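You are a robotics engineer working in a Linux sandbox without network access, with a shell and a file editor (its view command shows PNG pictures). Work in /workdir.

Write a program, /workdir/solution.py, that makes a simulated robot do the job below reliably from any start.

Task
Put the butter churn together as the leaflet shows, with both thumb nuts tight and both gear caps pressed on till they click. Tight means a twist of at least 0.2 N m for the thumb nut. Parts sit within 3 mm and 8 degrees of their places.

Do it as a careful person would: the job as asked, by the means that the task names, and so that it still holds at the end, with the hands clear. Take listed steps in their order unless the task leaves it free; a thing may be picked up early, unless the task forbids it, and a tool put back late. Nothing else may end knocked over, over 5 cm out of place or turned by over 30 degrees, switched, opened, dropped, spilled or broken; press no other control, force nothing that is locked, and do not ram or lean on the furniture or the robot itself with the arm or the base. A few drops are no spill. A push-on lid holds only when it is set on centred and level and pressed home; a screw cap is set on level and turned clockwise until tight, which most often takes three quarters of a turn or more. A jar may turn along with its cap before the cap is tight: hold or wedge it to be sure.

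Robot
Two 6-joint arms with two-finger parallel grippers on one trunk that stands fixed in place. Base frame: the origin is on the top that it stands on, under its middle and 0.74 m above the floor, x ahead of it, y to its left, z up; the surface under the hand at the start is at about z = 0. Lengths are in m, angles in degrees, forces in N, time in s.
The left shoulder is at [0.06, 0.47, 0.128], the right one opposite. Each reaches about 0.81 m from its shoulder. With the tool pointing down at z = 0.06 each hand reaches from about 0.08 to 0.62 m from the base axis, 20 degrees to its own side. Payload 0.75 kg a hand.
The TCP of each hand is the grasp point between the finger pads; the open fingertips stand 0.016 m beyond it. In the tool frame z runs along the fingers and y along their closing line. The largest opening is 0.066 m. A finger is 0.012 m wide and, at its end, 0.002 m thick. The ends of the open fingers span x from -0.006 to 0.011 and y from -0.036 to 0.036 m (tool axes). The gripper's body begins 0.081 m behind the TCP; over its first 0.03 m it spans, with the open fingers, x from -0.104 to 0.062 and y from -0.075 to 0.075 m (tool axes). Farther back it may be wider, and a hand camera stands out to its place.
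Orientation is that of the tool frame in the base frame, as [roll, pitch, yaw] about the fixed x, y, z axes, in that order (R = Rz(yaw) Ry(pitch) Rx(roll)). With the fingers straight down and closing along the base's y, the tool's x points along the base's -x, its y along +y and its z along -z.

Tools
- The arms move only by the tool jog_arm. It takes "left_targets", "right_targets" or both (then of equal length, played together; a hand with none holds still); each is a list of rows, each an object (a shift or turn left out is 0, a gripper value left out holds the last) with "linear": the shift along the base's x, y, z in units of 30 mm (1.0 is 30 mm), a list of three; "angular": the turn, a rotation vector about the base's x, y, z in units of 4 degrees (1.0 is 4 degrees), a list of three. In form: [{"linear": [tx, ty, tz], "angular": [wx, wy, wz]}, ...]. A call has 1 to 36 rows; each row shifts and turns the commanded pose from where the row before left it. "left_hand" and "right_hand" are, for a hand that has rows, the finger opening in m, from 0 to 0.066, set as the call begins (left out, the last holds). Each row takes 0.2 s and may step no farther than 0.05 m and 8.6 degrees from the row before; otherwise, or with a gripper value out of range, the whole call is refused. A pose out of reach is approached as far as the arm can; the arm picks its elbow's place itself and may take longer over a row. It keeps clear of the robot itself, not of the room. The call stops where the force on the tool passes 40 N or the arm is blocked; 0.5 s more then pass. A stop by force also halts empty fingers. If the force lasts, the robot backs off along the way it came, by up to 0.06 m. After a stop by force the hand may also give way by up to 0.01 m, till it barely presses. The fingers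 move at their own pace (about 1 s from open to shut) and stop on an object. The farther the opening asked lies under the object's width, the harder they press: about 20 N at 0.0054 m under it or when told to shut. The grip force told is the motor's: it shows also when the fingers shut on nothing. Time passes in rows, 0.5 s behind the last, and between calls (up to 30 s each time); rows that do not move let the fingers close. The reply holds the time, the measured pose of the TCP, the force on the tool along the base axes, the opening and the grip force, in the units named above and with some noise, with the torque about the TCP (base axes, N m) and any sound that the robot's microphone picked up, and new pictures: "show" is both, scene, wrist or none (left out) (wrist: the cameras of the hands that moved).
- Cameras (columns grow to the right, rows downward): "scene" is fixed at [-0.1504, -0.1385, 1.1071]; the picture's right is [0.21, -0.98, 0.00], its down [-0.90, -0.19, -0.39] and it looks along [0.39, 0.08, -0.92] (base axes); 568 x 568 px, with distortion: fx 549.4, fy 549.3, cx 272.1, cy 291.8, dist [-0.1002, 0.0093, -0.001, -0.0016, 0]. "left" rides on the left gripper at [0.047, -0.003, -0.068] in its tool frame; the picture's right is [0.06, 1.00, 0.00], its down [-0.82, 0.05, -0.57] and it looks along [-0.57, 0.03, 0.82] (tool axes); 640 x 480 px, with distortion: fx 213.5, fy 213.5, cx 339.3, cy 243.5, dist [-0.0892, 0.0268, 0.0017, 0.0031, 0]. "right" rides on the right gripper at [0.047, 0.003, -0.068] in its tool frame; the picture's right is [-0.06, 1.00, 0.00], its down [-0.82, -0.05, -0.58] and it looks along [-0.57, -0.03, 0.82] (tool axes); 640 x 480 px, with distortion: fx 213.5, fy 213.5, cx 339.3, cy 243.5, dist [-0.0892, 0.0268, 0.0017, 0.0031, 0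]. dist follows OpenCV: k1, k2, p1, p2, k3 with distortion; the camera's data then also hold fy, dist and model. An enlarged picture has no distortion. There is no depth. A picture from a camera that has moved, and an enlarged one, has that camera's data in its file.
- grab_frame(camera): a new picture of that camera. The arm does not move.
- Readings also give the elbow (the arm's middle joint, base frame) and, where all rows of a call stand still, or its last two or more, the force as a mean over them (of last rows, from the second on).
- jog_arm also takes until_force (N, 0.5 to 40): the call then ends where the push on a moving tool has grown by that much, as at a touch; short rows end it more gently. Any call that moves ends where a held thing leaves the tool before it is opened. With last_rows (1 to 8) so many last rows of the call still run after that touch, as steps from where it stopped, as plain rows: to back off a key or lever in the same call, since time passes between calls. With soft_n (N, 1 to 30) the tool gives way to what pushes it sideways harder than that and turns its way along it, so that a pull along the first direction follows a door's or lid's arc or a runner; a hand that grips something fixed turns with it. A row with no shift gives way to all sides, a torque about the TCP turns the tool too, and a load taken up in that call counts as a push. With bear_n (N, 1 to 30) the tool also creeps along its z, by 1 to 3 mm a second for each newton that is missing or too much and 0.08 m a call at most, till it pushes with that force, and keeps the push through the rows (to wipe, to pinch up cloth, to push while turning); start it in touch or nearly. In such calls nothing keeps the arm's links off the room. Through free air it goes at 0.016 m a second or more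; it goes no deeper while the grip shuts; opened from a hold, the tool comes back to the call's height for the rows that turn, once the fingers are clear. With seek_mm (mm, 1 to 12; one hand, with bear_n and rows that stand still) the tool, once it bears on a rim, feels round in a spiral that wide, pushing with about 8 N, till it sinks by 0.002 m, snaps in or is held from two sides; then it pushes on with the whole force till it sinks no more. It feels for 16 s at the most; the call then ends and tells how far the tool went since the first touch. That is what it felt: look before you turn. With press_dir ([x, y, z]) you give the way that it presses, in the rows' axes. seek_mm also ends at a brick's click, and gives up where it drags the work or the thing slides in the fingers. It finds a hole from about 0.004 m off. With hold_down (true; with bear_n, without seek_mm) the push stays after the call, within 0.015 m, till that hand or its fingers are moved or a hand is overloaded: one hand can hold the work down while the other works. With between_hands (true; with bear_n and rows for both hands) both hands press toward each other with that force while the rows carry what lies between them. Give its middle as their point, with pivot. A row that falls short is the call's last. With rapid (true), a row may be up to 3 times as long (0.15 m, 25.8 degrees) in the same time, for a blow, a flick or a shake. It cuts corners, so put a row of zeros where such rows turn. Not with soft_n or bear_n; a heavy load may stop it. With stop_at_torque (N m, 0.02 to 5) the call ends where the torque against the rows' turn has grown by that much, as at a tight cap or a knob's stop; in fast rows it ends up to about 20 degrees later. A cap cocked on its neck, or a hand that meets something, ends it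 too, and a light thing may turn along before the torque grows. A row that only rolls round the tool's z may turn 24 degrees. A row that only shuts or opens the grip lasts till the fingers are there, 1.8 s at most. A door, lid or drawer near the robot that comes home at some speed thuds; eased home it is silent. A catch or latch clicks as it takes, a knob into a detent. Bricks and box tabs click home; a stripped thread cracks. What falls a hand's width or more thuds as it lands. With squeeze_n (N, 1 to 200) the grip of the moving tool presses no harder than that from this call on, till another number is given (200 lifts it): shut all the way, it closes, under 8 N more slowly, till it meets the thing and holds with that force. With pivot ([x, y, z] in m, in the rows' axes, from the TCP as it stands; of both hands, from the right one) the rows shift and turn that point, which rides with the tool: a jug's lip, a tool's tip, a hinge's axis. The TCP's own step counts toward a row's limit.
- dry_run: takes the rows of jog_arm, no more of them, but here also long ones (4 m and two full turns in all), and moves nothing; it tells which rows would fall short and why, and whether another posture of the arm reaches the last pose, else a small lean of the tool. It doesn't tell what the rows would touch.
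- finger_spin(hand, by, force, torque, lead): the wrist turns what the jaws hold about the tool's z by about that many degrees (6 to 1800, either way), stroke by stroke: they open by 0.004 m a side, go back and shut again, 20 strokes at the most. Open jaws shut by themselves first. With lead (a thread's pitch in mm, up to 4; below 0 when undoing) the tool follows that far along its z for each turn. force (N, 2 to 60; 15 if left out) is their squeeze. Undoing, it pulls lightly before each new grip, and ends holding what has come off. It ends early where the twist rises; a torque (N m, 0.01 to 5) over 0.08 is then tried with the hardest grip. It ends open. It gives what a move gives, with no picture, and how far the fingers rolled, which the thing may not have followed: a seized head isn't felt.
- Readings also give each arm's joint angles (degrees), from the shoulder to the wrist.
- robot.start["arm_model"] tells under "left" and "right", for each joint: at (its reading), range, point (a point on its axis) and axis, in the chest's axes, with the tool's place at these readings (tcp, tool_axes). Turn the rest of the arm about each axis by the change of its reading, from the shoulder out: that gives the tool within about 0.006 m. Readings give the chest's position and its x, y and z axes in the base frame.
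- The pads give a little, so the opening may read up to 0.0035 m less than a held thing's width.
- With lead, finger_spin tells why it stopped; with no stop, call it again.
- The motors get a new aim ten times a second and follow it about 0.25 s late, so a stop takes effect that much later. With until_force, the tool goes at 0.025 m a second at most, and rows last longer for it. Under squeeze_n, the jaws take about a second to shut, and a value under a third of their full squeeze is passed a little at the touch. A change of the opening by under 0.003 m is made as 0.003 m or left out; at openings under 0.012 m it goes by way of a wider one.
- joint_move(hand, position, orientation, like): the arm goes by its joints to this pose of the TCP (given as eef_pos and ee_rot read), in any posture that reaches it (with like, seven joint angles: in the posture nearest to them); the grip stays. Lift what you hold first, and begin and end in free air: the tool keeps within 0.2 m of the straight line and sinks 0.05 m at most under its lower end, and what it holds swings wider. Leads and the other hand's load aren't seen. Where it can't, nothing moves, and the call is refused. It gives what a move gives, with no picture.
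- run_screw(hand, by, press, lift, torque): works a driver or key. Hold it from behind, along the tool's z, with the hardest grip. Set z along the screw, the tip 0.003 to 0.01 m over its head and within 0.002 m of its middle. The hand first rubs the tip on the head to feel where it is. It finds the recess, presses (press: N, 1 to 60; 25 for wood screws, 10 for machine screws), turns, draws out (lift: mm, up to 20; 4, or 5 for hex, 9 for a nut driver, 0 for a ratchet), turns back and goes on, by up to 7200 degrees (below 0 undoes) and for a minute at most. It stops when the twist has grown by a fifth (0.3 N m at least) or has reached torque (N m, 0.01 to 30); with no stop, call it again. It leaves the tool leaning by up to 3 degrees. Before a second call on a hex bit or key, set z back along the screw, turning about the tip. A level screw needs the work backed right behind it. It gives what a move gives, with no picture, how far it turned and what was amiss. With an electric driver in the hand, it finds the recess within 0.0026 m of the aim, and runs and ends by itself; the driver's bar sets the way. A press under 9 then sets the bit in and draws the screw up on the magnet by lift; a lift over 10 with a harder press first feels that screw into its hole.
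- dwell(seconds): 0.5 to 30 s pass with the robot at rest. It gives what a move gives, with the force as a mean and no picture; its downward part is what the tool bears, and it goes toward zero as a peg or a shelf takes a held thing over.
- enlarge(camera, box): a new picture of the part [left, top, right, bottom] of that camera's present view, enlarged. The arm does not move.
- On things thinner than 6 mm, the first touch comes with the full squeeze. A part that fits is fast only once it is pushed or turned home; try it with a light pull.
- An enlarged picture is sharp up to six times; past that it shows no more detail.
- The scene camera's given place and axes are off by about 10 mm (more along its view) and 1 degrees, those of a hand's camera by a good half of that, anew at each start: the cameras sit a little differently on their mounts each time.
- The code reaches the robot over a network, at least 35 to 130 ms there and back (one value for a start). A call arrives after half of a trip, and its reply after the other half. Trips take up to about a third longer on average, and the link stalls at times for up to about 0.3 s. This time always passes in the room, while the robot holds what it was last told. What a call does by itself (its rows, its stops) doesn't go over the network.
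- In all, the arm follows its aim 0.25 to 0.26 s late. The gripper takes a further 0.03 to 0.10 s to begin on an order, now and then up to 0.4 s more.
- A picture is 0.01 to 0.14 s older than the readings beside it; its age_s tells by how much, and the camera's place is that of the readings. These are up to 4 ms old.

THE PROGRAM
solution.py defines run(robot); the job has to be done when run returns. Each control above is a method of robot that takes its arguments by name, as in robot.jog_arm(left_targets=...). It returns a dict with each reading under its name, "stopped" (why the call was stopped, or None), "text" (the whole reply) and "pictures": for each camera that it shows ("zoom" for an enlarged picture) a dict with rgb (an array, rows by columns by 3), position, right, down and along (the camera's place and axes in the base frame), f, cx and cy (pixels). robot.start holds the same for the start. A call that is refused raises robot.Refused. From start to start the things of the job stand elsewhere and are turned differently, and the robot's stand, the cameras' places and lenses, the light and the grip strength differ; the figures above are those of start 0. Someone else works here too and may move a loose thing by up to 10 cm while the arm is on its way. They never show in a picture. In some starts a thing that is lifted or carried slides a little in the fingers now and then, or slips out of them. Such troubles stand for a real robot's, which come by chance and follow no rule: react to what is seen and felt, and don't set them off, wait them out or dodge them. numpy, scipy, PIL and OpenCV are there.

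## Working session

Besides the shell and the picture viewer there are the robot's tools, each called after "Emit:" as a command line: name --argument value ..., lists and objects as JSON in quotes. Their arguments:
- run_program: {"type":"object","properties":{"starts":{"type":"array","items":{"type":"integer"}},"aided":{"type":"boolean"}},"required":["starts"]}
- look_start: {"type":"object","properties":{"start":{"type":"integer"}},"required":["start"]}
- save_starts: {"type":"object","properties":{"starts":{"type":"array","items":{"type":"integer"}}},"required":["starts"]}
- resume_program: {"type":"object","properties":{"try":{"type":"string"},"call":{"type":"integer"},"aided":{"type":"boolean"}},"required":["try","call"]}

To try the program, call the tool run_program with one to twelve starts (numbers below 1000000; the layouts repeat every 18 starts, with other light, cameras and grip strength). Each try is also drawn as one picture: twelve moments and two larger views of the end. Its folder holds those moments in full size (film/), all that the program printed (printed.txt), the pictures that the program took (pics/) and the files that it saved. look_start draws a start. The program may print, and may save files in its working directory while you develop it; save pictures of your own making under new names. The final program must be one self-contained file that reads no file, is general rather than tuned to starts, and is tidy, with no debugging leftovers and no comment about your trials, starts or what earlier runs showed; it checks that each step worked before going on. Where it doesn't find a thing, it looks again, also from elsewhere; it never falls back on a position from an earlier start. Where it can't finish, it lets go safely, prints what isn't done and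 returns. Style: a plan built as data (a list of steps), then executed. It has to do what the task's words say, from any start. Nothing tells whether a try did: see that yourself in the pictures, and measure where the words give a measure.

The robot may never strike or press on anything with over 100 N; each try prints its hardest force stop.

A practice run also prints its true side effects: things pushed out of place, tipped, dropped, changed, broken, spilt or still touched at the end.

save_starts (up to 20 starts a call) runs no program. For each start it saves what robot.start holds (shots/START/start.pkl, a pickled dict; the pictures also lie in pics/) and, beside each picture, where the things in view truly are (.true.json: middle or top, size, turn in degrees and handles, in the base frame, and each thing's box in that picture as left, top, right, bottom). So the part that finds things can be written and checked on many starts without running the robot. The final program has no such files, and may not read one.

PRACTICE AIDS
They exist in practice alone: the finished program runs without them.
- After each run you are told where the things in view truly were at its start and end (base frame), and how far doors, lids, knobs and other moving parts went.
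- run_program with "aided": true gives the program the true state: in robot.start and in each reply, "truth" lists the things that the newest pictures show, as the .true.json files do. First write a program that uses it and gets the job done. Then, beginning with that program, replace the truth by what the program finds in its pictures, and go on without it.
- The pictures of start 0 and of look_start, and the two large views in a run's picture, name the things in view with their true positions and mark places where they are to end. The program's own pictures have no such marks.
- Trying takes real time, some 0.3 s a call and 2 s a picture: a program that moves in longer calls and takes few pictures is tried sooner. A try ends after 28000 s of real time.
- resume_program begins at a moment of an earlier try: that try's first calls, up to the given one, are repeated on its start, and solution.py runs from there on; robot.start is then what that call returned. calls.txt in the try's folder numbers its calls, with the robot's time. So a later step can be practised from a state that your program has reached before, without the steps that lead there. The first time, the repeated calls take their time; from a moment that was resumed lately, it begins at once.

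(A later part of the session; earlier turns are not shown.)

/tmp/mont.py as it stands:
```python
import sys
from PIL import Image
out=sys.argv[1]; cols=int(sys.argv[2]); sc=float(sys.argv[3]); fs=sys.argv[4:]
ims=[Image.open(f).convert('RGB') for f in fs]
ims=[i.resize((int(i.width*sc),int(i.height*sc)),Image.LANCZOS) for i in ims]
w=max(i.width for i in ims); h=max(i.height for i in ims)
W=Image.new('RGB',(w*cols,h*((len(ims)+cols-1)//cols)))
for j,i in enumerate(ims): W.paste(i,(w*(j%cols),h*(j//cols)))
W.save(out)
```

Emit:
run_program --starts '[28,29,30,31,32,33,34,35,36,37,38,39]' --aided true

```text
start 28: the program ran to its end; ended at 42 s after 33 calls; force stops 0; side effects: none; picture: runs/031_start28/film.png
truly, at the start (base frame, m): churn stand middle [0.313, -0.045, 0.072], turned -92.0 degrees; dasher shaft middle [0.413, 0.319, 0.081], turned -91.0 degrees; churn paddle middle [0.278, 0.299, 0.023], turned -91.0 degrees; churn paddle middle [0.231, 0.168, 0.023], turned 49.0 degrees; paddle spacer middle [0.349, 0.164, 0.019], turned 140.0 degrees; churn lid middle [0.453, -0.377, 0.031], turned -169.0 degrees; shaft bushing middle [0.204, 0.057, 0.008], turned -7.0 degrees; small gear middle [0.092, -0.224, 0.006], turned -77.0 degrees; crank wheel middle [0.284, -0.423, 0.035], turned 172.0 degrees; gear cap middle [0.473, -0.002, 0.007], turned -66.0 degrees; thumb nut middle [0.439, -0.226, 0.019], turned 158.0 degrees; gear cap middle [0.205, 0.365, 0.007], turned -159.0 degrees; thumb nut middle [0.164, -0.259, 0.007], turned -17.0 degrees; dasher board middle [0.337, 0.235, 0.018], turned -91.0 degrees; lid board middle [0.358, -0.315, 0.006], turned -90.0 degrees; churn leaflet middle [0.632, -0.035, 0.133], turned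 -89.0 degrees
truly, at the end (base frame, m): churn stand middle [0.313, -0.045, 0.072], turned -92.0 degrees; dasher shaft middle [0.413, 0.319, 0.081], turned -91.0 degrees; churn paddle middle [0.278, 0.299, 0.023], turned -91.0 degrees; churn paddle middle [0.231, 0.168, 0.023], turned 49.0 degrees; paddle spacer middle [0.349, 0.164, 0.019], turned 140.0 degrees; churn lid middle [0.453, -0.377, 0.031], turned -169.0 degrees; shaft bushing middle [0.204, 0.057, 0.008], turned -7.0 degrees; small gear middle [0.092, -0.224, 0.006], turned -77.0 degrees; crank wheel middle [0.284, -0.423, 0.035], turned 172.0 degrees; gear cap middle [0.473, -0.002, 0.007], turned -66.0 degrees; thumb nut middle [0.439, -0.226, 0.019], turned 158.0 degrees; gear cap middle [0.205, 0.365, 0.007], turned -159.0 degrees; thumb nut middle [0.164, -0.259, 0.007], turned -17.0 degrees; lid board middle [0.358, -0.315, 0.006], turned -90.0 degrees; napkin middle [0.383, 0.61, 0.022], its own corners [[0.382, 0.504, 0.001], [0.323, 0.572, 0.001], [0.45, 0.689, 0.001], [0.407, 0.615, 0.043]], 23% lying open; dasher board middle [0.337, 0.235, 0.018], turned -91.0 degrees
fingers [np.float64(0.96), np.float64(0.93)] calib 0.81 n 13 13 worst bushing 319 thumb nut 285 lid 10 42s

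start 29: the program ran to its end; ended at 41 s after 33 calls; force stops 0; side effects: none; picture: runs/031_start29/film.png
truly, at the start (base frame, m): churn stand middle [0.315, -0.04, 0.072], turned -92.0 degrees; dasher shaft middle [0.413, 0.32, 0.081], turned -90.0 degrees; churn paddle middle [0.278, 0.298, 0.023], turned -90.0 degrees; churn paddle middle [0.278, 0.172, 0.023], turned -90.0 degrees; paddle spacer middle [0.192, 0.259, 0.007], turned 115.0 degrees; churn lid middle [0.425, -0.37, 0.031], turned -179.0 degrees; shaft bushing middle [0.202, 0.006, 0.008], turned 112.0 degrees; small gear middle [0.254, -0.241, 0.018], turned -132.0 degrees; crank wheel middle [0.158, -0.288, 0.023], turned -23.0 degrees; gear cap middle [0.392, 0.396, 0.007], turned -71.0 degrees; thumb nut middle [0.264, -0.477, 0.007], turned -109.0 degrees; gear cap middle [0.264, 0.396, 0.007], turned 104.0 degrees; thumb nut middle [0.316, -0.191, 0.019], turned 176.0 degrees; dasher board middle [0.338, 0.235, 0.018], turned -90.0 degrees; lid board middle [0.358, -0.315, 0.006], turned -90.0 degrees; churn leaflet middle [0.627, -0.061, 0.133], turned -90.0 degrees
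truly, at the end (base frame, m): churn stand middle [0.315, -0.04, 0.072], turned -92.0 degrees; dasher shaft middle [0.413, 0.32, 0.081], turned -90.0 degrees; churn paddle middle [0.278, 0.298, 0.023], turned -90.0 degrees; churn paddle middle [0.278, 0.172, 0.023], turned -90.0 degrees; paddle spacer middle [0.192, 0.259, 0.007], turned 115.0 degrees; churn lid middle [0.425, -0.37, 0.031], turned -179.0 degrees; shaft bushing middle [0.202, 0.006, 0.008], turned 112.0 degrees; small gear middle [0.254, -0.241, 0.018], turned -132.0 degrees; crank wheel middle [0.158, -0.288, 0.023], turned -23.0 degrees; gear cap middle [0.392, 0.396, 0.007], turned -71.0 degrees; thumb nut middle [0.264, -0.477, 0.007], turned -109.0 degrees; gear cap middle [0.264, 0.396, 0.007], turned 104.0 degrees; thumb nut middle [0.316, -0.191, 0.019], turned 176.0 degrees; lid board middle [0.358, -0.315, 0.006], turned -90.0 degrees; napkin middle [0.383, 0.61, 0.022], its own corners [[0.381, 0.504, 0.001], [0.323, 0.572, 0.001], [0.449, 0.689, 0.001], [0.407, 0.615, 0.043]], 23% lying open; dasher board middle [0.338, 0.235, 0.018], turned -90.0 degrees
fingers [np.float64(0.96), np.float64(0.96)] calib 0.90 n 13 13 worst lid 6 gear cap 6 thumb nut 5 41s

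start 30: the program ran to its end; ended at 39 s after 33 calls; force stops 0; side effects: none; picture: runs/031_start30/film.png
truly, at the start (base frame, m): churn stand middle [0.268, 0.01, 0.072], turned -90.0 degrees; dasher shaft middle [0.347, 0.373, 0.081], turned -84.0 degrees; churn paddle middle [0.215, 0.338, 0.023], turned -84.0 degrees; churn paddle middle [0.308, 0.204, 0.023], turned -148.0 degrees; paddle spacer middle [0.113, 0.211, 0.007], turned -170.0 degrees; churn lid middle [0.354, -0.211, 0.031], turned 92.0 degrees; shaft bushing middle [0.16, 0.095, 0.008], turned -111.0 degrees; small gear middle [0.327, -0.471, 0.006], turned 38.0 degrees; crank wheel middle [0.11, -0.162, 0.023], turned 125.0 degrees; gear cap middle [0.378, 0.303, 0.019], turned 143.0 degrees; thumb nut middle [0.228, -0.384, 0.019], turned 91.0 degrees; gear cap middle [0.376, 0.055, 0.007], turned -112.0 degrees; thumb nut middle [0.255, -0.314, 0.019], turned 109.0 degrees; lid board middle [0.299, -0.256, 0.006], turned -87.0 degrees; churn leaflet middle [0.568, 0.002, 0.133], turned -91.0 degrees; dasher board middle [0.28, 0.281, 0.018], turned -84.0 degrees
truly, at the end (base frame, m): churn stand middle [0.268, 0.01, 0.072], turned -90.0 degrees; dasher shaft middle [0.347, 0.373, 0.081], turned -84.0 degrees; churn paddle middle [0.215, 0.338, 0.023], turned -84.0 degrees; churn paddle middle [0.308, 0.204, 0.023], turned -148.0 degrees; paddle spacer middle [0.113, 0.211, 0.007], turned -170.0 degrees; churn lid middle [0.354, -0.211, 0.031], turned 92.0 degrees; shaft bushing middle [0.16, 0.095, 0.008], turned -111.0 degrees; small gear middle [0.327, -0.471, 0.006], turned 38.0 degrees; crank wheel middle [0.11, -0.162, 0.023], turned 125.0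 degrees; gear cap middle [0.378, 0.303, 0.019], turned 143.0 degrees; thumb nut middle [0.228, -0.384, 0.019], turned 91.0 degrees; gear cap middle [0.376, 0.055, 0.007], turned -112.0 degrees; thumb nut middle [0.255, -0.314, 0.019], turned 109.0 degrees; lid board middle [0.299, -0.256, 0.006], turned -87.0 degrees; napkin middle [0.333, 0.66, 0.022], its own corners [[0.331, 0.554, 0.001], [0.273, 0.622, 0.001], [0.399, 0.739, 0.001], [0.357, 0.665, 0.043]], 23% lying open; dasher board middle [0.28, 0.281, 0.018], turned -84.0 degrees
fingers [np.float64(0.91), np.float64(0.96)] calib 0.90 n 13 13 worst thumb nut 6 lid 6 small gear 6 39s

start 31: the program ran to its end; ended at 39 s after 33 calls; force stops 0; side effects: none; picture: runs/031_start31/film.png
truly, at the start (base frame, m): churn stand middle [0.29, 0.003, 0.072], turned -90.0 degrees; dasher shaft middle [0.359, 0.379, 0.081], turned -84.0 degrees; churn paddle middle [0.226, 0.344, 0.023], turned -84.0 degrees; churn paddle middle [0.213, 0.218, 0.023], turned -166.0 degrees; paddle spacer middle [0.119, 0.241, 0.007], turned -20.0 degrees; churn lid middle [0.395, -0.354, 0.031], turned 35.0 degrees; shaft bushing middle [0.328, 0.146, 0.008], turned 20.0 degrees; small gear middle [0.065, -0.192, 0.006], turned -55.0 degrees; crank wheel middle [0.203, -0.267, 0.035], turned 143.0 degrees; gear cap middle [0.416, 0.017, 0.007], turned -35.0 degrees; thumb nut middle [0.13, -0.363, 0.007], turned 57.0 degrees; gear cap middle [0.415, 0.362, 0.007], turned -109.0 degrees; thumb nut middle [0.198, -0.441, 0.007], turned -90.0 degrees; lid board middle [0.308, -0.265, 0.006], turned -90.0 degrees; dasher board middle [0.292, 0.287, 0.018], turned -84.0 degrees; churn leaflet middle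 [0.584, 0.037, 0.133], turned -90.0 degrees
truly, at the end (base frame, m): churn stand middle [0.29, 0.003, 0.072], turned -90.0 degrees; dasher shaft middle [0.359, 0.379, 0.081], turned -84.0 degrees; churn paddle middle [0.226, 0.344, 0.023], turned -84.0 degrees; churn paddle middle [0.213, 0.218, 0.023], turned -166.0 degrees; paddle spacer middle [0.119, 0.241, 0.007], turned -20.0 degrees; churn lid middle [0.395, -0.354, 0.031], turned 35.0 degrees; shaft bushing middle [0.328, 0.146, 0.008], turned 20.0 degrees; small gear middle [0.065, -0.192, 0.006], turned -55.0 degrees; crank wheel middle [0.203, -0.267, 0.035], turned 143.0 degrees; gear cap middle [0.416, 0.017, 0.007], turned -35.0 degrees; thumb nut middle [0.13, -0.363, 0.007], turned 57.0 degrees; gear cap middle [0.415, 0.362, 0.007], turned -109.0 degrees; thumb nut middle [0.198, -0.441, 0.007], turned -90.0 degrees; lid board middle [0.308, -0.265, 0.006], turned -90.0 degrees; napkin middle [0.333, 0.66, 0.022], its own corners [[0.332, 0.554, 0.001], [0.273, 0.622, 0.001], [0.4, 0.739, 0.001], [0.357, 0.665, 0.043]], 23% lying open; dasher board middle [0.292, 0.287, 0.018], turned -84.0 degrees
fingers [np.float64(0.94), np.float64(0.98)] calib 0.79 n 13 13 worst bushing 4 gear cap 3 shaft 3 39s

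start 32: the program ran to its end; ended at 36 s after 33 calls; force stops 0; side effects: none; picture: runs/031_start32/film.png
truly, at the start (base frame, m): churn stand middle [0.318, -0.24, 0.072], turned -90.0 degrees; dasher shaft middle [0.394, 0.112, 0.081], turned -88.0 degrees; churn paddle middle [0.26, 0.086, 0.023], turned -88.0 degrees; churn paddle middle [0.21, -0.048, 0.023], turned 97.0 degrees; paddle spacer middle [0.211, -0.183, 0.007], turned -24.0 degrees; churn lid middle [0.423, -0.515, 0.031], turned -90.0 degrees; shaft bushing middle [0.368, -0.021, 0.02], turned 169.0 degrees; small gear middle [0.426, -0.376, 0.014], turned -51.0 degrees; crank wheel middle [0.156, -0.624, 0.023], turned 61.0 degrees; gear cap middle [0.49, 0.038, 0.007], turned 97.0 degrees; thumb nut middle [0.257, -0.545, 0.019], turned 160.0 degrees; gear cap middle [0.43, -0.139, 0.007], turned 170.0 degrees; thumb nut middle [0.192, -0.349, 0.007], turned -104.0 degrees; napkin middle [0.383, 0.41, 0.022], its own corners [[0.382, 0.304, 0.001], [0.323, 0.372, 0.001], [0.45, 0.489, 0.001], [0.407, 0.415, 0.043]], 23% lying open; churn leaflet middle [0.603, -0.24, 0.133], turned -90.0 degrees; lid board middle [0.358, -0.515, 0.006], turned -90.0 degrees
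truly, at the end (base frame, m): churn stand middle [0.318, -0.24, 0.072], turned -90.0 degrees; dasher shaft middle [0.394, 0.112, 0.081], turned -88.0 degrees; churn paddle middle [0.26, 0.086, 0.023], turned -88.0 degrees; churn paddle middle [0.21, -0.048, 0.023], turned 97.0 degrees; paddle spacer middle [0.211, -0.183, 0.007], turned -24.0 degrees; churn lid middle [0.423, -0.515, 0.031], turned -90.0 degrees; shaft bushing middle [0.368, -0.021, 0.02], turned 169.0 degrees; small gear middle [0.426, -0.376, 0.014], turned -51.0 degrees; crank wheel middle [0.156, -0.624, 0.023], turned 61.0 degrees; gear cap middle [0.49, 0.038, 0.007], turned 97.0 degrees; thumb nut middle [0.257, -0.545, 0.019], turned 160.0 degrees; gear cap middle [0.43, -0.139, 0.007], turned 170.0 degrees; thumb nut middle [0.192, -0.349, 0.007], turned -104.0 degrees; napkin middle [0.383, 0.41, 0.022], its own corners [[0.382, 0.304, 0.001], [0.323, 0.372, 0.001], [0.45, 0.489, 0.001], [0.407, 0.415, 0.043]], 23% lying open; lid board middle [0.358, -0.515, 0.006], turned -90.0 degrees; dasher board middle [0.322, 0.025, 0.018], turned -88.0 degrees
fingers [np.float64(0.91), np.float64(0.98)] calib 0.87 n 13 13 worst small gear 5 crank wheel 3 bushing 3 36s

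start 33: the program ran to its end; ended at 40 s after 33 calls; force stops 0; side effects: none; picture: runs/031_start33/film.png
truly, at the start (base frame, m): churn stand middle [0.274, -0.056, 0.072], turned -85.0 degrees; dasher shaft middle [0.358, 0.305, 0.081], turned -91.0 degrees; churn paddle middle [0.222, 0.285, 0.023], turned -91.0 degrees; churn paddle middle [0.097, 0.145, 0.011], turned 40.0 degrees; paddle spacer middle [0.312, 0.184, 0.019], turned 34.0 degrees; churn lid middle [0.404, -0.379, 0.031], turned -10.0 degrees; shaft bushing middle [0.262, 0.098, 0.02], turned -84.0 degrees; small gear middle [0.29, -0.239, 0.018], turned -5.0 degrees; crank wheel middle [0.209, -0.498, 0.023], turned -119.0 degrees; gear cap middle [0.389, 0.237, 0.019], turned 62.0 degrees; thumb nut middle [0.261, -0.329, 0.019], turned 75.0 degrees; gear cap middle [0.381, 0.078, 0.008], turned 178.0 degrees; thumb nut middle [0.396, -0.207, 0.019], turned 107.0 degrees; dasher board middle [0.282, 0.221, 0.018], turned -91.0 degrees; churn leaflet middle [0.575, -0.052, 0.133], turned -91.0 degrees; lid board middle [0.308, -0.315, 0.006], turned -90.0 degrees
truly, at the end (base frame, m): churn stand middle [0.274, -0.056, 0.072], turned -85.0 degrees; dasher shaft middle [0.358, 0.305, 0.081], turned -91.0 degrees; churn paddle middle [0.222, 0.285, 0.023], turned -91.0 degrees; churn paddle middle [0.097, 0.145, 0.011], turned 40.0 degrees; paddle spacer middle [0.312, 0.184, 0.019], turned 34.0 degrees; churn lid middle [0.404, -0.379, 0.031], turned -10.0 degrees; shaft bushing middle [0.262, 0.098, 0.02], turned -84.0 degrees; small gear middle [0.29, -0.239, 0.018], turned -5.0 degrees; crank wheel middle [0.209, -0.498, 0.023], turned -119.0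 degrees; gear cap middle [0.389, 0.237, 0.019], turned 62.0 degrees; thumb nut middle [0.261, -0.329, 0.019], turned 75.0 degrees; gear cap middle [0.381, 0.078, 0.008], turned 178.0 degrees; thumb nut middle [0.396, -0.207, 0.019], turned 107.0 degrees; lid board middle [0.308, -0.315, 0.006], turned -90.0 degrees; napkin middle [0.333, 0.61, 0.022], its own corners [[0.331, 0.504, 0.001], [0.273, 0.572, 0.001], [0.399, 0.689, 0.001], [0.357, 0.615, 0.043]], 23% lying open; dasher board middle [0.282, 0.221, 0.018], turned -91.0 degrees
fingers [np.float64(0.89), np.float64(0.94)] calib 0.80 n 13 13 worst shaft 6 paddle 6 bushing 5 40s

start 34: the program ran to its end; ended at 39 s after 33 calls; force stops 0; side effects: none; picture: runs/031_start34/film.png
truly, at the start (base frame, m): churn stand middle [0.303, -0.048, 0.072], turned -77.0 degrees; dasher shaft middle [0.403, 0.326, 0.081], turned -91.0 degrees; churn paddle middle [0.267, 0.307, 0.023], turned -91.0 degrees; churn paddle middle [0.187, 0.162, 0.019], turned 38.0 degrees; paddle spacer middle [0.364, 0.347, 0.019], turned -151.0 degrees; churn lid middle [0.451, -0.418, 0.031], turned -156.0 degrees; shaft bushing middle [0.33, 0.196, 0.02], turned -91.0 degrees; small gear middle [0.126, -0.12, 0.006], turned -179.0 degrees; crank wheel middle [0.244, -0.369, 0.035], turned -123.0 degrees; gear cap middle [0.403, 0.283, 0.019], turned 60.0 degrees; thumb nut middle [0.203, -0.468, 0.007], turned -3.0 degrees; gear cap middle [0.484, 0.327, 0.007], turned 66.0 degrees; thumb nut middle [0.41, -0.203, 0.019], turned -107.0 degrees; dasher board middle [0.326, 0.243, 0.018], turned -91.0 degrees; churn leaflet middle [0.621, -0.031, 0.133], turned -90.0 degrees; lid board middle [0.358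, -0.315, 0.006], turned -90.0 degrees
truly, at the end (base frame, m): churn stand middle [0.303, -0.048, 0.072], turned -77.0 degrees; dasher shaft middle [0.403, 0.326, 0.081], turned -91.0 degrees; churn paddle middle [0.267, 0.307, 0.023], turned -91.0 degrees; churn paddle middle [0.187, 0.162, 0.019], turned 38.0 degrees; paddle spacer middle [0.364, 0.347, 0.019], turned -151.0 degrees; churn lid middle [0.451, -0.418, 0.031], turned -156.0 degrees; shaft bushing middle [0.33, 0.196, 0.02], turned -91.0 degrees; small gear middle [0.126, -0.12, 0.006], turned -179.0 degrees; crank wheel middle [0.244, -0.369, 0.035], turned -123.0 degrees; gear cap middle [0.403, 0.283, 0.019], turned 60.0 degrees; thumb nut middle [0.203, -0.468, 0.007], turned -3.0 degrees; gear cap middle [0.484, 0.327, 0.007], turned 66.0 degrees; thumb nut middle [0.41, -0.203, 0.019], turned -107.0 degrees; lid board middle [0.358, -0.315, 0.006], turned -90.0 degrees; napkin middle [0.383, 0.61, 0.022], its own corners [[0.382, 0.504, 0.001], [0.323, 0.572, 0.001], [0.45, 0.689, 0.001], [0.407, 0.615, 0.043]], 23% lying open; dasher board middle [0.326, 0.243, 0.018], turned -91.0 degrees
fingers [np.float64(0.94), np.float64(0.97)] calib 0.81 n 13 13 worst thumb nut 4 crank wheel 4 paddle 4 39s

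start 35: the program ran to its end; ended at 40 s after 33 calls; force stops 0; side effects: none; picture: runs/031_start35/film.png
truly, at the start (base frame, m): churn stand middle [0.278, 0.0, 0.072], turned -81.0 degrees; dasher shaft middle [0.363, 0.37, 0.081], turned -90.0 degrees; churn paddle middle [0.228, 0.348, 0.023], turned -90.0 degrees; churn paddle middle [0.113, 0.231, 0.011], turned 0.0 degrees; paddle spacer middle [0.258, 0.208, 0.019], turned 125.0 degrees; churn lid middle [0.352, -0.241, 0.031], turned 86.0 degrees; shaft bushing middle [0.322, 0.232, 0.02], turned -157.0 degrees; small gear middle [0.065, -0.307, 0.006], turned -121.0 degrees; crank wheel middle [0.271, -0.457, 0.023], turned -170.0 degrees; gear cap middle [0.432, 0.404, 0.007], turned 153.0 degrees; thumb nut middle [0.213, -0.218, 0.019], turned -4.0 degrees; gear cap middle [0.347, 0.173, 0.019], turned 20.0 degrees; thumb nut middle [0.201, -0.309, 0.019], turned 11.0 degrees; churn leaflet middle [0.562, -0.006, 0.133], turned -90.0 degrees; dasher board middle [0.288, 0.285, 0.018], turned -90.0 degrees; lid board middle [0.308, -0.265, 0.006], turned -90.0 degrees
truly, at the end (base frame, m): churn stand middle [0.278, 0.0, 0.072], turned -81.0 degrees; dasher shaft middle [0.363, 0.37, 0.081], turned -90.0 degrees; churn paddle middle [0.228, 0.348, 0.023], turned -90.0 degrees; churn paddle middle [0.113, 0.231, 0.011], turned 0.0 degrees; paddle spacer middle [0.258, 0.208, 0.019], turned 125.0 degrees; churn lid middle [0.352, -0.241, 0.031], turned 86.0 degrees; shaft bushing middle [0.322, 0.232, 0.02], turned -157.0 degrees; small gear middle [0.065, -0.307, 0.006], turned -121.0 degrees; crank wheel middle [0.271, -0.457, 0.023], turned -170.0 degrees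; gear cap middle [0.432, 0.404, 0.007], turned 153.0 degrees; thumb nut middle [0.213, -0.218, 0.019], turned -4.0 degrees; gear cap middle [0.347, 0.173, 0.019], turned 20.0 degrees; thumb nut middle [0.201, -0.309, 0.019], turned 11.0 degrees; lid board middle [0.308, -0.265, 0.006], turned -90.0 degrees; napkin middle [0.333, 0.66, 0.022], its own corners [[0.332, 0.554, 0.001], [0.273, 0.622, 0.001], [0.4, 0.739, 0.001], [0.357, 0.665, 0.043]], 23% lying open; dasher board middle [0.288, 0.285, 0.018], turned -90.0 degrees
fingers [np.float64(0.95), np.float64(0.9)] calib 0.90 n 13 13 worst paddle 7 small gear 1 bushing 1 40s

start 36: the program ran to its end; ended at 41 s after 33 calls; force stops 0; side effects: none; picture: runs/031_start36/film.png
truly, at the start (base frame, m): churn stand middle [0.27, 0.002, 0.072], turned -81.0 degrees; dasher shaft middle [0.363, 0.37, 0.081], turned -90.0 degrees; churn paddle middle [0.228, 0.348, 0.023], turned -90.0 degrees; churn paddle middle [0.243, 0.194, 0.023], turned -140.0 degrees; paddle spacer middle [0.148, 0.175, 0.007], turned 23.0 degrees; churn lid middle [0.373, -0.265, 0.031], turned -90.0 degrees; shaft bushing middle [0.149, 0.253, 0.008], turned -172.0 degrees; small gear middle [0.287, -0.478, 0.006], turned -157.0 degrees; crank wheel middle [0.126, -0.208, 0.029], turned 130.0 degrees; gear cap middle [0.405, 0.142, 0.007], turned -63.0 degrees; thumb nut middle [0.107, -0.344, 0.007], turned 23.0 degrees; gear cap middle [0.395, 0.432, 0.007], turned 152.0 degrees; thumb nut middle [0.232, -0.181, 0.019], turned -153.0 degrees; churn leaflet middle [0.558, 0.012, 0.133], turned -90.0 degrees; dasher board middle [0.288, 0.285, 0.018], turned -90.0 degrees; lid board middle [0.308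, -0.265, 0.006], turned -90.0 degrees
truly, at the end (base frame, m): churn stand middle [0.27, 0.002, 0.072], turned -81.0 degrees; dasher shaft middle [0.363, 0.37, 0.081], turned -90.0 degrees; churn paddle middle [0.228, 0.348, 0.023], turned -90.0 degrees; churn paddle middle [0.243, 0.194, 0.023], turned -140.0 degrees; paddle spacer middle [0.148, 0.175, 0.007], turned 23.0 degrees; churn lid middle [0.373, -0.265, 0.031], turned -90.0 degrees; shaft bushing middle [0.149, 0.253, 0.008], turned -172.0 degrees; small gear middle [0.287, -0.478, 0.006], turned -157.0 degrees; crank wheel middle [0.126, -0.208, 0.029], turned 130.0 degrees; gear cap middle [0.405, 0.142, 0.007], turned -63.0 degrees; thumb nut middle [0.107, -0.344, 0.007], turned 23.0 degrees; gear cap middle [0.395, 0.432, 0.007], turned 152.0 degrees; thumb nut middle [0.232, -0.181, 0.019], turned -153.0 degrees; lid board middle [0.308, -0.265, 0.006], turned -90.0 degrees; napkin middle [0.333, 0.66, 0.022], its own corners [[0.332, 0.554, 0.001], [0.273, 0.622, 0.001], [0.4, 0.739, 0.001], [0.357, 0.665, 0.043]], 23% lying open; dasher board middle [0.288, 0.285, 0.018], turned -90.0 degrees
CRASH Lost('the stand is not to be seen')

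start 37: the program ran to its end; ended at 42 s after 33 calls; force stops 0; side effects: none; picture: runs/031_start37/film.png
truly, at the start (base frame, m): churn stand middle [0.325, -0.051, 0.072], turned -86.0 degrees; dasher shaft middle [0.413, 0.32, 0.081], turned -90.0 degrees; churn paddle middle [0.278, 0.298, 0.023], turned -90.0 degrees; churn paddle middle [0.205, 0.177, 0.02], turned 67.0 degrees; paddle spacer middle [0.328, 0.094, 0.012], turned 2.0 degrees; churn lid middle [0.419, -0.336, 0.031], turned -89.0 degrees; shaft bushing middle [0.387, 0.246, 0.02], turned 159.0 degrees; small gear middle [0.451, -0.054, 0.006], turned 40.0 degrees; crank wheel middle [0.219, -0.491, 0.031], turned -148.0 degrees; thumb nut middle [0.34, -0.215, 0.019], turned 81.0 degrees; gear cap middle [0.452, 0.269, 0.019], turned 93.0 degrees; thumb nut middle [0.36, -0.484, 0.007], turned 39.0 degrees; dasher board middle [0.338, 0.235, 0.018], turned -90.0 degrees; churn leaflet middle [0.621, -0.059, 0.133], turned -92.0 degrees; lid board middle [0.355, -0.338, 0.006], turned -89.0 degrees
truly, at the end (base frame, m): churn stand middle [0.325, -0.051, 0.072], turned -86.0 degrees; dasher shaft middle [0.413, 0.32, 0.081], turned -90.0 degrees; churn paddle middle [0.278, 0.298, 0.023], turned -90.0 degrees; churn paddle middle [0.205, 0.177, 0.02], turned 67.0 degrees; paddle spacer middle [0.328, 0.094, 0.012], turned 2.0 degrees; churn lid middle [0.419, -0.336, 0.031], turned -89.0 degrees; shaft bushing middle [0.387, 0.246, 0.02], turned 159.0 degrees; small gear middle [0.451, -0.054, 0.006], turned 40.0 degrees; crank wheel middle [0.219, -0.491, 0.031], turned -148.0 degrees; gear cap middle [0.477, 0.396, 0.007], turned 162.0 degrees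; thumb nut middle [0.34, -0.215, 0.019], turned 81.0 degrees; gear cap middle [0.452, 0.269, 0.019], turned 93.0 degrees; thumb nut middle [0.36, -0.484, 0.007], turned 39.0 degrees; napkin middle [0.383, 0.61, 0.022], its own corners [[0.382, 0.504, 0.001], [0.323, 0.572, 0.001], [0.45, 0.689, 0.001], [0.407, 0.615, 0.043]], 23% lying open; lid board middle [0.355, -0.338, 0.006], turned -89.0 degrees; dasher board middle [0.338, 0.235, 0.018], turned -90.0 degrees
fingers [np.float64(0.94), np.float64(0.94)] calib 0.85 n 13 13 worst lid 5 thumb nut 5 thumb nut 4 42s

start 38: the program ran to its end; ended at 40 s after 33 calls; force stops 0; side effects: none; picture: runs/031_start38/film.png
truly, at the start (base frame, m): churn stand middle [0.325, -0.052, 0.072], turned -80.0 degrees; dasher shaft middle [0.388, 0.329, 0.081], turned -86.0 degrees; churn paddle middle [0.255, 0.298, 0.023], turned -86.0 degrees; churn paddle middle [0.223, 0.167, 0.023], turned 169.0 degrees; paddle spacer middle [0.34, 0.283, 0.019], turned -43.0 degrees; churn lid middle [0.423, -0.315, 0.031], turned -90.0 degrees; shaft bushing middle [0.369, 0.193, 0.02], turned 130.0 degrees; small gear middle [0.234, -0.5, 0.006], turned -171.0 degrees; crank wheel middle [0.242, -0.251, 0.035], turned -112.0 degrees; gear cap middle [0.429, 0.148, 0.019], turned 97.0 degrees; thumb nut middle [0.166, -0.151, 0.007], turned 124.0 degrees; gear cap middle [0.472, 0.355, 0.008], turned -92.0 degrees; thumb nut middle [0.207, -0.435, 0.01], turned -135.0 degrees; dasher board middle [0.319, 0.24, 0.018], turned -86.0 degrees; lid board middle [0.358, -0.315, 0.006], turned -90.0 degrees; churn leaflet middle [0.626, -0.017, 0.133], turned -91.0 degrees
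truly, at the end (base frame, m): churn stand middle [0.325, -0.052, 0.072], turned -80.0 degrees; dasher shaft middle [0.388, 0.329, 0.081], turned -86.0 degrees; churn paddle middle [0.255, 0.298, 0.023], turned -86.0 degrees; churn paddle middle [0.223, 0.167, 0.023], turned 169.0 degrees; paddle spacer middle [0.34, 0.283, 0.019], turned -43.0 degrees; churn lid middle [0.423, -0.315, 0.031], turned -90.0 degrees; shaft bushing middle [0.369, 0.193, 0.02], turned 130.0 degrees; small gear middle [0.234, -0.5, 0.006], turned -171.0 degrees; crank wheel middle [0.242, -0.251, 0.035], turned -112.0 degrees; gear cap middle [0.429, 0.148, 0.019], turned 97.0 degrees; thumb nut middle [0.166, -0.151, 0.007], turned 124.0 degrees; gear cap middle [0.472, 0.355, 0.008], turned -92.0 degrees; thumb nut middle [0.207, -0.435, 0.01], turned -135.0 degrees; lid board middle [0.358, -0.315, 0.006], turned -90.0 degrees; napkin middle [0.383, 0.61, 0.022], its own corners [[0.381, 0.504, 0.001], [0.323, 0.572, 0.001], [0.449, 0.689, 0.001], [0.407, 0.615, 0.043]], 23% lying open; dasher board middle [0.319, 0.24, 0.018], turned -86.0 degrees
fingers [np.float64(0.94), np.float64(0.96)] calib 0.88 n 13 13 worst shaft 7 gear cap 6 small gear 6 40s

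start 39: the program ran to its end; ended at 41 s after 33 calls; force stops 0; side effects: none; picture: runs/031_start39/film.png
truly, at the start (base frame, m): churn stand middle [0.332, -0.002, 0.072], turned -94.0 degrees; dasher shaft middle [0.407, 0.367, 0.081], turned -93.0 degrees; churn paddle middle [0.271, 0.351, 0.023], turned -93.0 degrees; churn paddle middle [0.197, 0.21, 0.022], turned 96.0 degrees; paddle spacer middle [0.321, 0.241, 0.019], turned 100.0 degrees; churn lid middle [0.425, -0.364, 0.031], turned 111.0 degrees; shaft bushing middle [0.364, 0.194, 0.02], turned -93.0 degrees; small gear middle [0.252, -0.287, 0.018], turned 141.0 degrees; crank wheel middle [0.147, -0.244, 0.029], turned -115.0 degrees; gear cap middle [0.459, 0.338, 0.007], turned 91.0 degrees; thumb nut middle [0.256, -0.221, 0.019], turned -105.0 degrees; gear cap middle [0.376, 0.459, 0.008], turned 171.0 degrees; thumb nut middle [0.301, -0.431, 0.01], turned -166.0 degrees; dasher board middle [0.328, 0.285, 0.018], turned -93.0 degrees; lid board middle [0.333, -0.286, 0.006], turned -84.0 degrees; churn leaflet middle [0.605, 0.016, 0.133], turned -88.0 degrees
truly, at the end (base frame, m): churn stand middle [0.332, -0.002, 0.072], turned -94.0 degrees; dasher shaft middle [0.407, 0.367, 0.081], turned -93.0 degrees; churn paddle middle [0.271, 0.351, 0.023], turned -93.0 degrees; churn paddle middle [0.197, 0.21, 0.022], turned 96.0 degrees; paddle spacer middle [0.321, 0.241, 0.019], turned 100.0 degrees; churn lid middle [0.425, -0.364, 0.031], turned 111.0 degrees; shaft bushing middle [0.364, 0.194, 0.02], turned -93.0 degrees; small gear middle [0.252, -0.287, 0.018], turned 141.0 degrees; crank wheel middle [0.147, -0.244, 0.029], turned -115.0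 degrees; gear cap middle [0.459, 0.338, 0.007], turned 91.0 degrees; thumb nut middle [0.256, -0.221, 0.019], turned -105.0 degrees; gear cap middle [0.376, 0.459, 0.008], turned 171.0 degrees; thumb nut middle [0.301, -0.431, 0.01], turned -166.0 degrees; lid board middle [0.333, -0.286, 0.006], turned -84.0 degrees; napkin middle [0.383, 0.66, 0.022], its own corners [[0.381, 0.554, 0.001], [0.323, 0.622, 0.001], [0.449, 0.739, 0.001], [0.407, 0.665, 0.043]], 23% lying open; dasher board middle [0.328, 0.285, 0.018], turned -93.0 degrees
fingers [np.float64(0.95), np.float64(0.97)] calib 0.80 n 13 13 worst thumb nut 7 lid 6 small gear 5 41s
```

```bash
cd /workdir && cut -c1-420 runs/031_start36/log.txt | head -8; cut -c1-520 runs/031_start28/log.txt; cat tools/pairs.py | head -30; ls runs/031_start36/dbg runs/031_start36/pics | head -50 | tr '\n' ' '
```

```text
[3 8s]   fingers left 0.92
[18 22s]   fingers right 0.97
[33 41s]   calib 0.77 [array([ 0.6,  0. , -0.3, -1.1, -1. , -1.7]), array([-0.2, -0.1,  0.2, -0.2, -1. ,  2.1])] 4s
[33 41s]   fit find_stand stand s=0.16 n=2000 d= [169.4  -1.9  -0.6   0.    0.   -1.7] at [250.9 -90.9  -0.6] yaw -62 tilt 0.0
[33 41s] Traceback (most recent call last):
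  File "solution.py", line 2570, in run
    survey(scene,[seat.kind for seat in set(SEATS)])
    ~~~~~~^^^^^^^^^^^^^^^^^^^^^^^^^^^^^^^^^^^^^^^^^^
[3 8s]   fingers left 0.96
[18 24s]   fingers right 0.93
[33 42s]   calib 0.81 [array([ 0.6, -0. , -0.1,  0. ,  0.1,  0.8]), array([ 1.2, -0.2,  0. , -2.4, -2.8,  4.9])] 5s
[33 42s]   fit find_stand stand s=0.50 n=1993 d= [ 1.4 -0.  -1.4  0.1  0.1 -1. ] at [318.5 -44.2  -1.4] yaw -91 tilt 0.2
[33 42s]   things stand [318. -44.  71.] | lid [ 463. -374.   32.] | wheel [ 293. -424.   35.] | r cap [206. 367.   7.] | r cap [479.   1.   6.] | pacer [352. 168.  21.] | b nut [208.  57.   6.] | shing [ 171. -261.    6.] |  gear [  99. -228.    6.] | b nut [ 447. -224.   20.] | shaft [415. 324.  81.] | addle [280. 301.  22.] | addle [234. 170.  23.] 22s
exec(open('/workdir/tools/plans.py').read().split("if __name__")[0])
import re
def loadview(f):
    d=pickle.load(open(f,'rb')); p=d['pic']; rgb=cv2.imdecode(p['png'],1)
    v=View(dict(rgb=rgb,f=p['f'],fy=p['fy'],cx=p['cx'],cy=p['cy'],dist=p['dist'],right=X,down=Y,along=Z),d['frame']); v.tool=d['tool']
    v.screens=[(g,v.tool) for g in fingers(round(d['opening']))] if d['tool'] is not None else []
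    v.places=d['places']; v.file=f; return v
def groups(pattern):
    out={}
    for f in sorted(glob.glob(pattern)):
        run=f.split('/')[-3]; n,call,tag=os.path.basename(f)[:-4].split('_',2); out.setdefault((run,int(call),tag),[]).append(f)
    return out
def kind_of(tag): return KINDS[tag.split('-',1)[1].replace('-',' ')]
def logline(run,call,word):
    return next((l for l in open(f'/workdir/runs/{run}/log.txt') if l.startswith(f'[{call} ') and word in l),'')
def truth_from(line):
    m=re.search(r'TRUE \[([^\]]*)\] foot (\S+) yaw (\S+) tilt (\S+)',line)
    return m and (np.array(m[1].split(),float),float(m[2]),float(m[3]),float(m[4]))
class U(pickle.Unpickler):
    def persistent_load(s,k): return R() if k=='R' else KINDS[k[1:]] if k[0]=='K' else SEATS[int(k[1:])] if k[0]=='S' else globals()[k[1:]]
def loadsurvey(run,n): return U(open(f"/workdir/runs/{run}/survey{n}.pkl","rb")).load()
runs/031_start36/dbg: 001_33_find_stand-stand.jpg 001_33_find_stand-stand.pkl 002_33_find_stand-stand.jpg 002_33_find_stand-stand.pkl 003_33_find_stand-stand.jpg 003_33_find_stand-stand.pkl  runs/031_start36/pics: 000_left.json 000_left.png 000_right.json 000_right.png 000_scene.json 000_scene.png 004_zoom.json 004_zoom.png 006_left.json 006_left.png 008_left.json 008_left.png 011_left.json 011_left.png 013_left.json 013_left.png 015_left.json 015_left.png 018_left.json 018_left.png 020_left.json 020_left.png 021_zoom.json 021_zoom.png 025_right.json 025_right.png 027_right.json 027_right.png 030_right.json 030_right.png 032_right.json 032_right.png 034_right.json 034_right.png 037_right.json 037_right.png 039_right.json 039_right.png 
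```

```bash
cd /workdir && python3 tools/mont.py /tmp/m.png 3 0.7 runs/031_start36/dbg/*.jpg runs/031_start36/pics/013_left.png runs/031_start36/pics/015_left.png runs/031_start36/pics/034_right.png; sed -n '/^def slide/,/^def [a-z]*(/p' src/20_view.py; sed -n '/^def fit(/,$p' src/20_view.py
```

```text
def slide(view, shape, place, reach, screens=(), keep=1):
    """Tries the shape at all shifts across the line of sight, up to `reach` mm; gives the best
    places, each with its score."""
    trace = Trace(view, shape, place, screens, limit=160)
    if len(trace.points) < 8:
        return []
    middle = apply(place, trace.points.mean(0))
    scale = view.scale(middle)
    pitch = int(np.clip(round(np.ptp(trace.pixels, axis=0).max() / 60), 1, 4))
    span = int(min(reach * scale, 250) / pitch) + 1
    layers = view.image.edge_layers(pitch)
    total = np.zeros((2 * span + 1, 2 * span + 1), np.float32)
    kinds = np.round(np.arctan2(trace.normals[:, 1], trace.normals[:, 0]) / np.pi * len(layers)).astype(int)
    for (u, v), kind, weight in zip(np.round(trace.pixels / pitch).astype(int), kinds, trace.weight):
        top, left = max(span - v, 0), max(span - u, 0)
        patch = layers[kind % len(layers)][v - span + top:v + span + 1, u - span + left:u + span + 1]
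        total[top:top + patch.shape[0], left:left + patch.shape[1]] += weight * patch
    total /= trace.weight.sum()
    rows, columns = np.nonzero(total == cv2.dilate(total, np.ones((7, 7))))
    found = []
    for i in np.argsort(-total[rows, columns])[:keep]:
        ray = view.rays(view.project(middle) + (np.array([columns[i], rows[i]]) - span) * pitch)[0]
        offset = view.eye + ray * np.linalg.norm(middle - view.eye) - middle
        found.append((float(total[rows[i], columns[i]]), pose(offset) @ place))
    return found
def fit(views, shape, place, prior, reaches=(14, 7, 4, 3), screens=(), anchor=None):
    """Moves the shape till its edges lie on those of the pictures."""
    anchor = place if anchor is None else anchor
    score, count, information = 0.0, 0.0, np.zeros((6, 6))
    for reach in reaches:
        traces = [Trace(view, shape, place, screens) for view in views]
        traces = [trace.search(reach) for trace in traces if len(trace.points)]
        if not traces:
            return Fit(place, 0.0, 0.0, np.zeros((6, 6)))
        slopes = np.vstack([trace.jacobian(place) for trace in traces])
        weight = np.concatenate([trace.weight for trace in traces])
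        for width in reach * np.array([0.5, 0.45, 0.4, 0.35, 0.3]):
            gaps, trust, best = np.hstack([trace.pulls(place, width) for trace in traces])
            weighted = slopes.T * weight * trust / (4 * width ** 2)
            information = weighted @ slopes
            step = np.linalg.solve(information + prior, weighted @ gaps + prior @ difference(place, anchor))
            place = moved(place, step)
        count = weight.sum()
        score = weight @ best / count
    return Fit(place, score, count, information)


def slide(view, shape, place, reach, screens=(), keep=1):
    """Tries the shape at all shifts across the line of sight, up to `reach` mm; gives the best
    places, each with its score."""
    trace = Trace(view, shape, place, screens, limit=160)
    if len(trace.points) < 8:
        return []
    middle = apply(place, trace.points.mean(0))
    scale = view.scale(middle)
    pitch = int(np.clip(round(np.ptp(trace.pixels, axis=0).max() / 60), 1, 4))
    span = int(min(reach * scale, 250) / pitch) + 1
    layers = view.image.edge_layers(pitch)
    total = np.zeros((2 * span + 1, 2 * span + 1), np.float32)
    kinds = np.round(np.arctan2(trace.normals[:, 1], trace.normals[:, 0]) / np.pi * len(layers)).astype(int)
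    for (u, v), kind, weight in zip(np.round(trace.pixels / pitch).astype(int), kinds, trace.weight):
        top, left = max(span - v, 0), max(span - u, 0)
        patch = layers[kind % len(layers)][v - span + top:v + span + 1, u - span + left:u + span + 1]
        total[top:top + patch.shape[0], left:left + patch.shape[1]] += weight * patch
    total /= trace.weight.sum()
    rows, columns = np.nonzero(total == cv2.dilate(total, np.ones((7, 7))))
    found = []
    for i in np.argsort(-total[rows, columns])[:keep]:
        ray = view.rays(view.project(middle) + (np.array([columns[i], rows[i]]) - span) * pitch)[0]
        offset = view.eye + ray * np.linalg.norm(middle - view.eye) - middle
        found.append((float(total[rows[i], columns[i]]), pose(offset) @ place))
    return found
```

View /tmp/m.png

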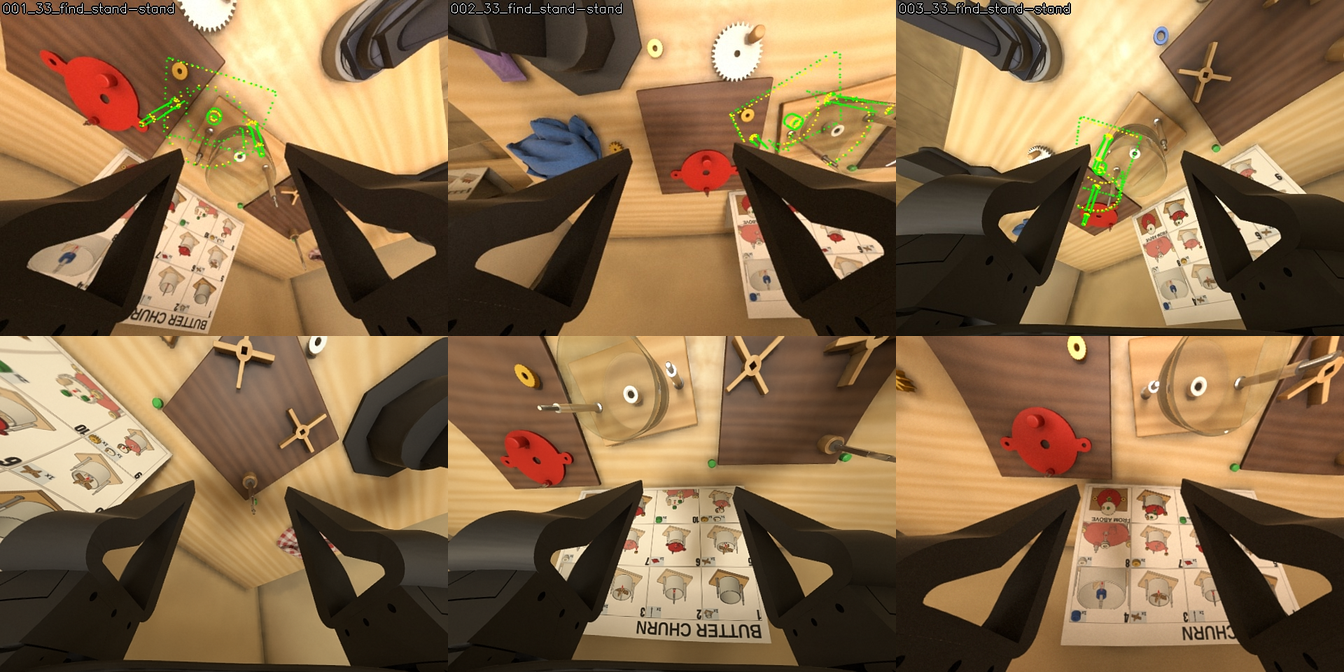

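```bash
cd /workdir && sed -n 1,110p src/20_view.py; head -12 tools/plans.py; cat tools/par.sh
```

```text
# ---------------------------------------------------------------- pictures and fitting

@dataclass(eq=False)
class Image:
    rgb: np.ndarray

    @lru_cache(maxsize=8)
    def blurred(self, sigma):
        return cv2.GaussianBlur(self.rgb.astype(np.float32), (0, 0), sigma)

    @lru_cache(maxsize=3)
    def edge_layers(self, pitch):
        """For eight directions: how clearly the thinned image has an edge across it nearby."""
        image = self.blurred(0.8 * pitch)[::pitch, ::pitch]
        level = np.linalg.norm(image, axis=2) + 40
        du, dv = (cv2.Sobel(image, cv2.CV_32F, *order, scale=0.25) for order in ((1, 0), (0, 1)))
        uu, vv, uv = (np.sum(a * b, 2) / level ** 2 for a, b in ((du, du), (dv, dv), (du, dv)))
        power = uu + vv
        clarity = power / (power + 0.06 ** 2)
        layers = (clarity * ((c * c * uu + 2 * c * s * uv + s * s * vv) / (power + 1e-9)) ** 4
                  for c, s in polar(1, np.arange(8) * 22.5).astype(np.float32))
        return [cv2.GaussianBlur(layer, (0, 0), 0.8) - 0.5 * cv2.blur(layer, (15, 15)) for layer in layers]


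class View:
    """One picture with its lens; `frame` is the camera's pose."""

    def __init__(self, picture, frame=None):
        self.image = Image(picture["rgb"])
        self.height, self.width = picture["rgb"].shape[:2]
        self.focal = np.array([picture["f"], picture.get("fy", picture["f"])])
        self.centre = np.array([picture["cx"], picture["cy"]])
        self.distortion = np.array(picture.get("dist", np.zeros(5)), float)
        axes = np.c_[picture["right"], picture["down"], picture["along"]]
        self.frame = frame if frame is not None else pose(
            np.array(picture["position"]) * 1000, Rotation.from_matrix(axes).as_matrix())
        self.free = np.ones((self.height, self.width), np.uint8)
        self.screens = []

    def cover(self, hulls, frame):
        """Marks what those solids hide."""
        for hull in hulls:
            corners = apply(frame, hull.corners)
            shares = np.linspace(0, 1, 12)[:, None, None, None]
            points = (corners[:, None] + shares * (corners - corners[:, None])).reshape(-1, 3)
            pixels = self.project(points[unit(points - self.eye) @ self.frame[:3, 2] > 0.35])
            outline = cv2.convexHull(np.clip(pixels, -3000, 3000).astype(np.int32))
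            cv2.fillConvexPoly(self.free, outline, 0)
            cv2.polylines(self.free, [outline], True, 0, 5)

    @property
    def eye(self):
        return self.frame[:3, 3]

    def shifted(self, way):
        result = copy(self)
        result.frame = pose(way) @ self.frame
        return result

    def project(self, points):
        local = (np.asarray(points, float) - self.eye) @ self.frame[:3, :3]
        x, y = np.moveaxis(local[..., :2] / np.maximum(local[..., 2:], 1e-3), -1, 0)
        if self.distortion.any():
            k1, k2, p1, p2, k3 = self.distortion
            square = np.minimum(x * x + y * y, 8.0)
            gain = 1 + square * (k1 + square * (k2 + square * k3))
            x, y = (x * gain + 2 * p1 * x * y + p2 * (square + 2 * x * x),
                    y * gain + 2 * p2 * x * y + p1 * (square + 2 * y * y))
        return np.stack([x, y], -1) * self.focal + self.centre

    def rays(self, pixels):
        flat = ((np.asarray(pixels, float) - self.centre) / self.focal).reshape(-1, 1, 2)
        if self.distortion.any():
            flat = cv2.undistortPointsIter(flat, np.eye(3), self.distortion, None, None, (3, 30, 1e-7))
        return unit(np.c_[flat[:, 0], np.ones(len(flat))]) @ self.frame[:3, :3].T

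    def on_level(self, pixel, height):
        ray = self.rays(pixel)[0]
        return self.eye + ray * (height - self.eye[2]) / ray[2]

    def shows(self, points):
        pixels = self.project(points).round()
        inside = np.all((pixels > 3) & (pixels < np.array([self.width, self.height]) - 4), -1)
        inside &= unit(points - self.eye) @ self.frame[:3, 2] > 0.4
        columns, rows = (pixels * inside[:, None]).astype(int).T
        return inside & (self.free[rows, columns] > 0)

    def colours(self, pixels, sigma=1.0):
        grid = np.asarray(pixels, np.float32)
        found = cv2.remap(self.image.blurred(sigma), grid.reshape(len(grid), -1, 2), None, cv2.INTER_LINEAR,
                          borderMode=cv2.BORDER_REPLICATE)
        return found.reshape(grid.shape[:-1] + (3,))

    def scale(self, point):
        """Pixels for each mm at that point."""
        ray = unit(point - self.eye)
        return np.linalg.norm(self.project(point + unit(np.cross(ray, self.frame[:3, 1]))) - self.project(point))


class Trace:
    """The model's edges in one view, and the picture's edges that lie beside them."""

    def __init__(self, view, shape, place, screens=(), limit=500):
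        self.view = view
        points, tangents, outward, weight, contour = shape.outline(apply(inverse(place), view.eye))
        world = apply(place, points)
        keep = np.flatnonzero(view.shows(world))
        for screen, frame in (*view.screens, *screens):
# offline: what the planner does in each layout (truth places, nominal arms)
exec(open('/workdir/tools/lib.py').read())
import time
exec(open('/workdir/dev/harness.py').read()); exec(open('/workdir/dev/watch.py').read()); print=_print
class R:
    def dry_run(s,**k): return {'text':''}
def layout(s):
    r=R(); r.start=pickle.load(open(f'/workdir/shots/{s}/start.pkl','rb')); T=json.load(open(f'/workdir/shots/{s}/pics/000_scene.true.json')); T=T if isinstance(T,list) else T['things']
    scene=Scene(r); scene.boards={t['name']:true_place(t) for t in T if t['name'] in BOARDS}
    for t in T:
        if t['name']=='churn stand': scene.things.insert(0,Thing(STAND,true_place(t),fitted=True))
        elif t['name'] in NAMES: scene.things.append(Thing(NAMES[t['name']],true_place(t)))
#!/bin/bash
# par.sh script pattern [filters]: two halves at once
s=$1; p=$2; shift 2
(python3 $s "$p" 0 2 "$@" > /tmp/o0 2>&1 & python3 $s "$p" 1 2 "$@" > /tmp/o1 2>&1; wait); sort -V /tmp/o0 /tmp/o1 | sed 's/np.float64//g; s/  */ /g; s/\[ /[/g'
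```

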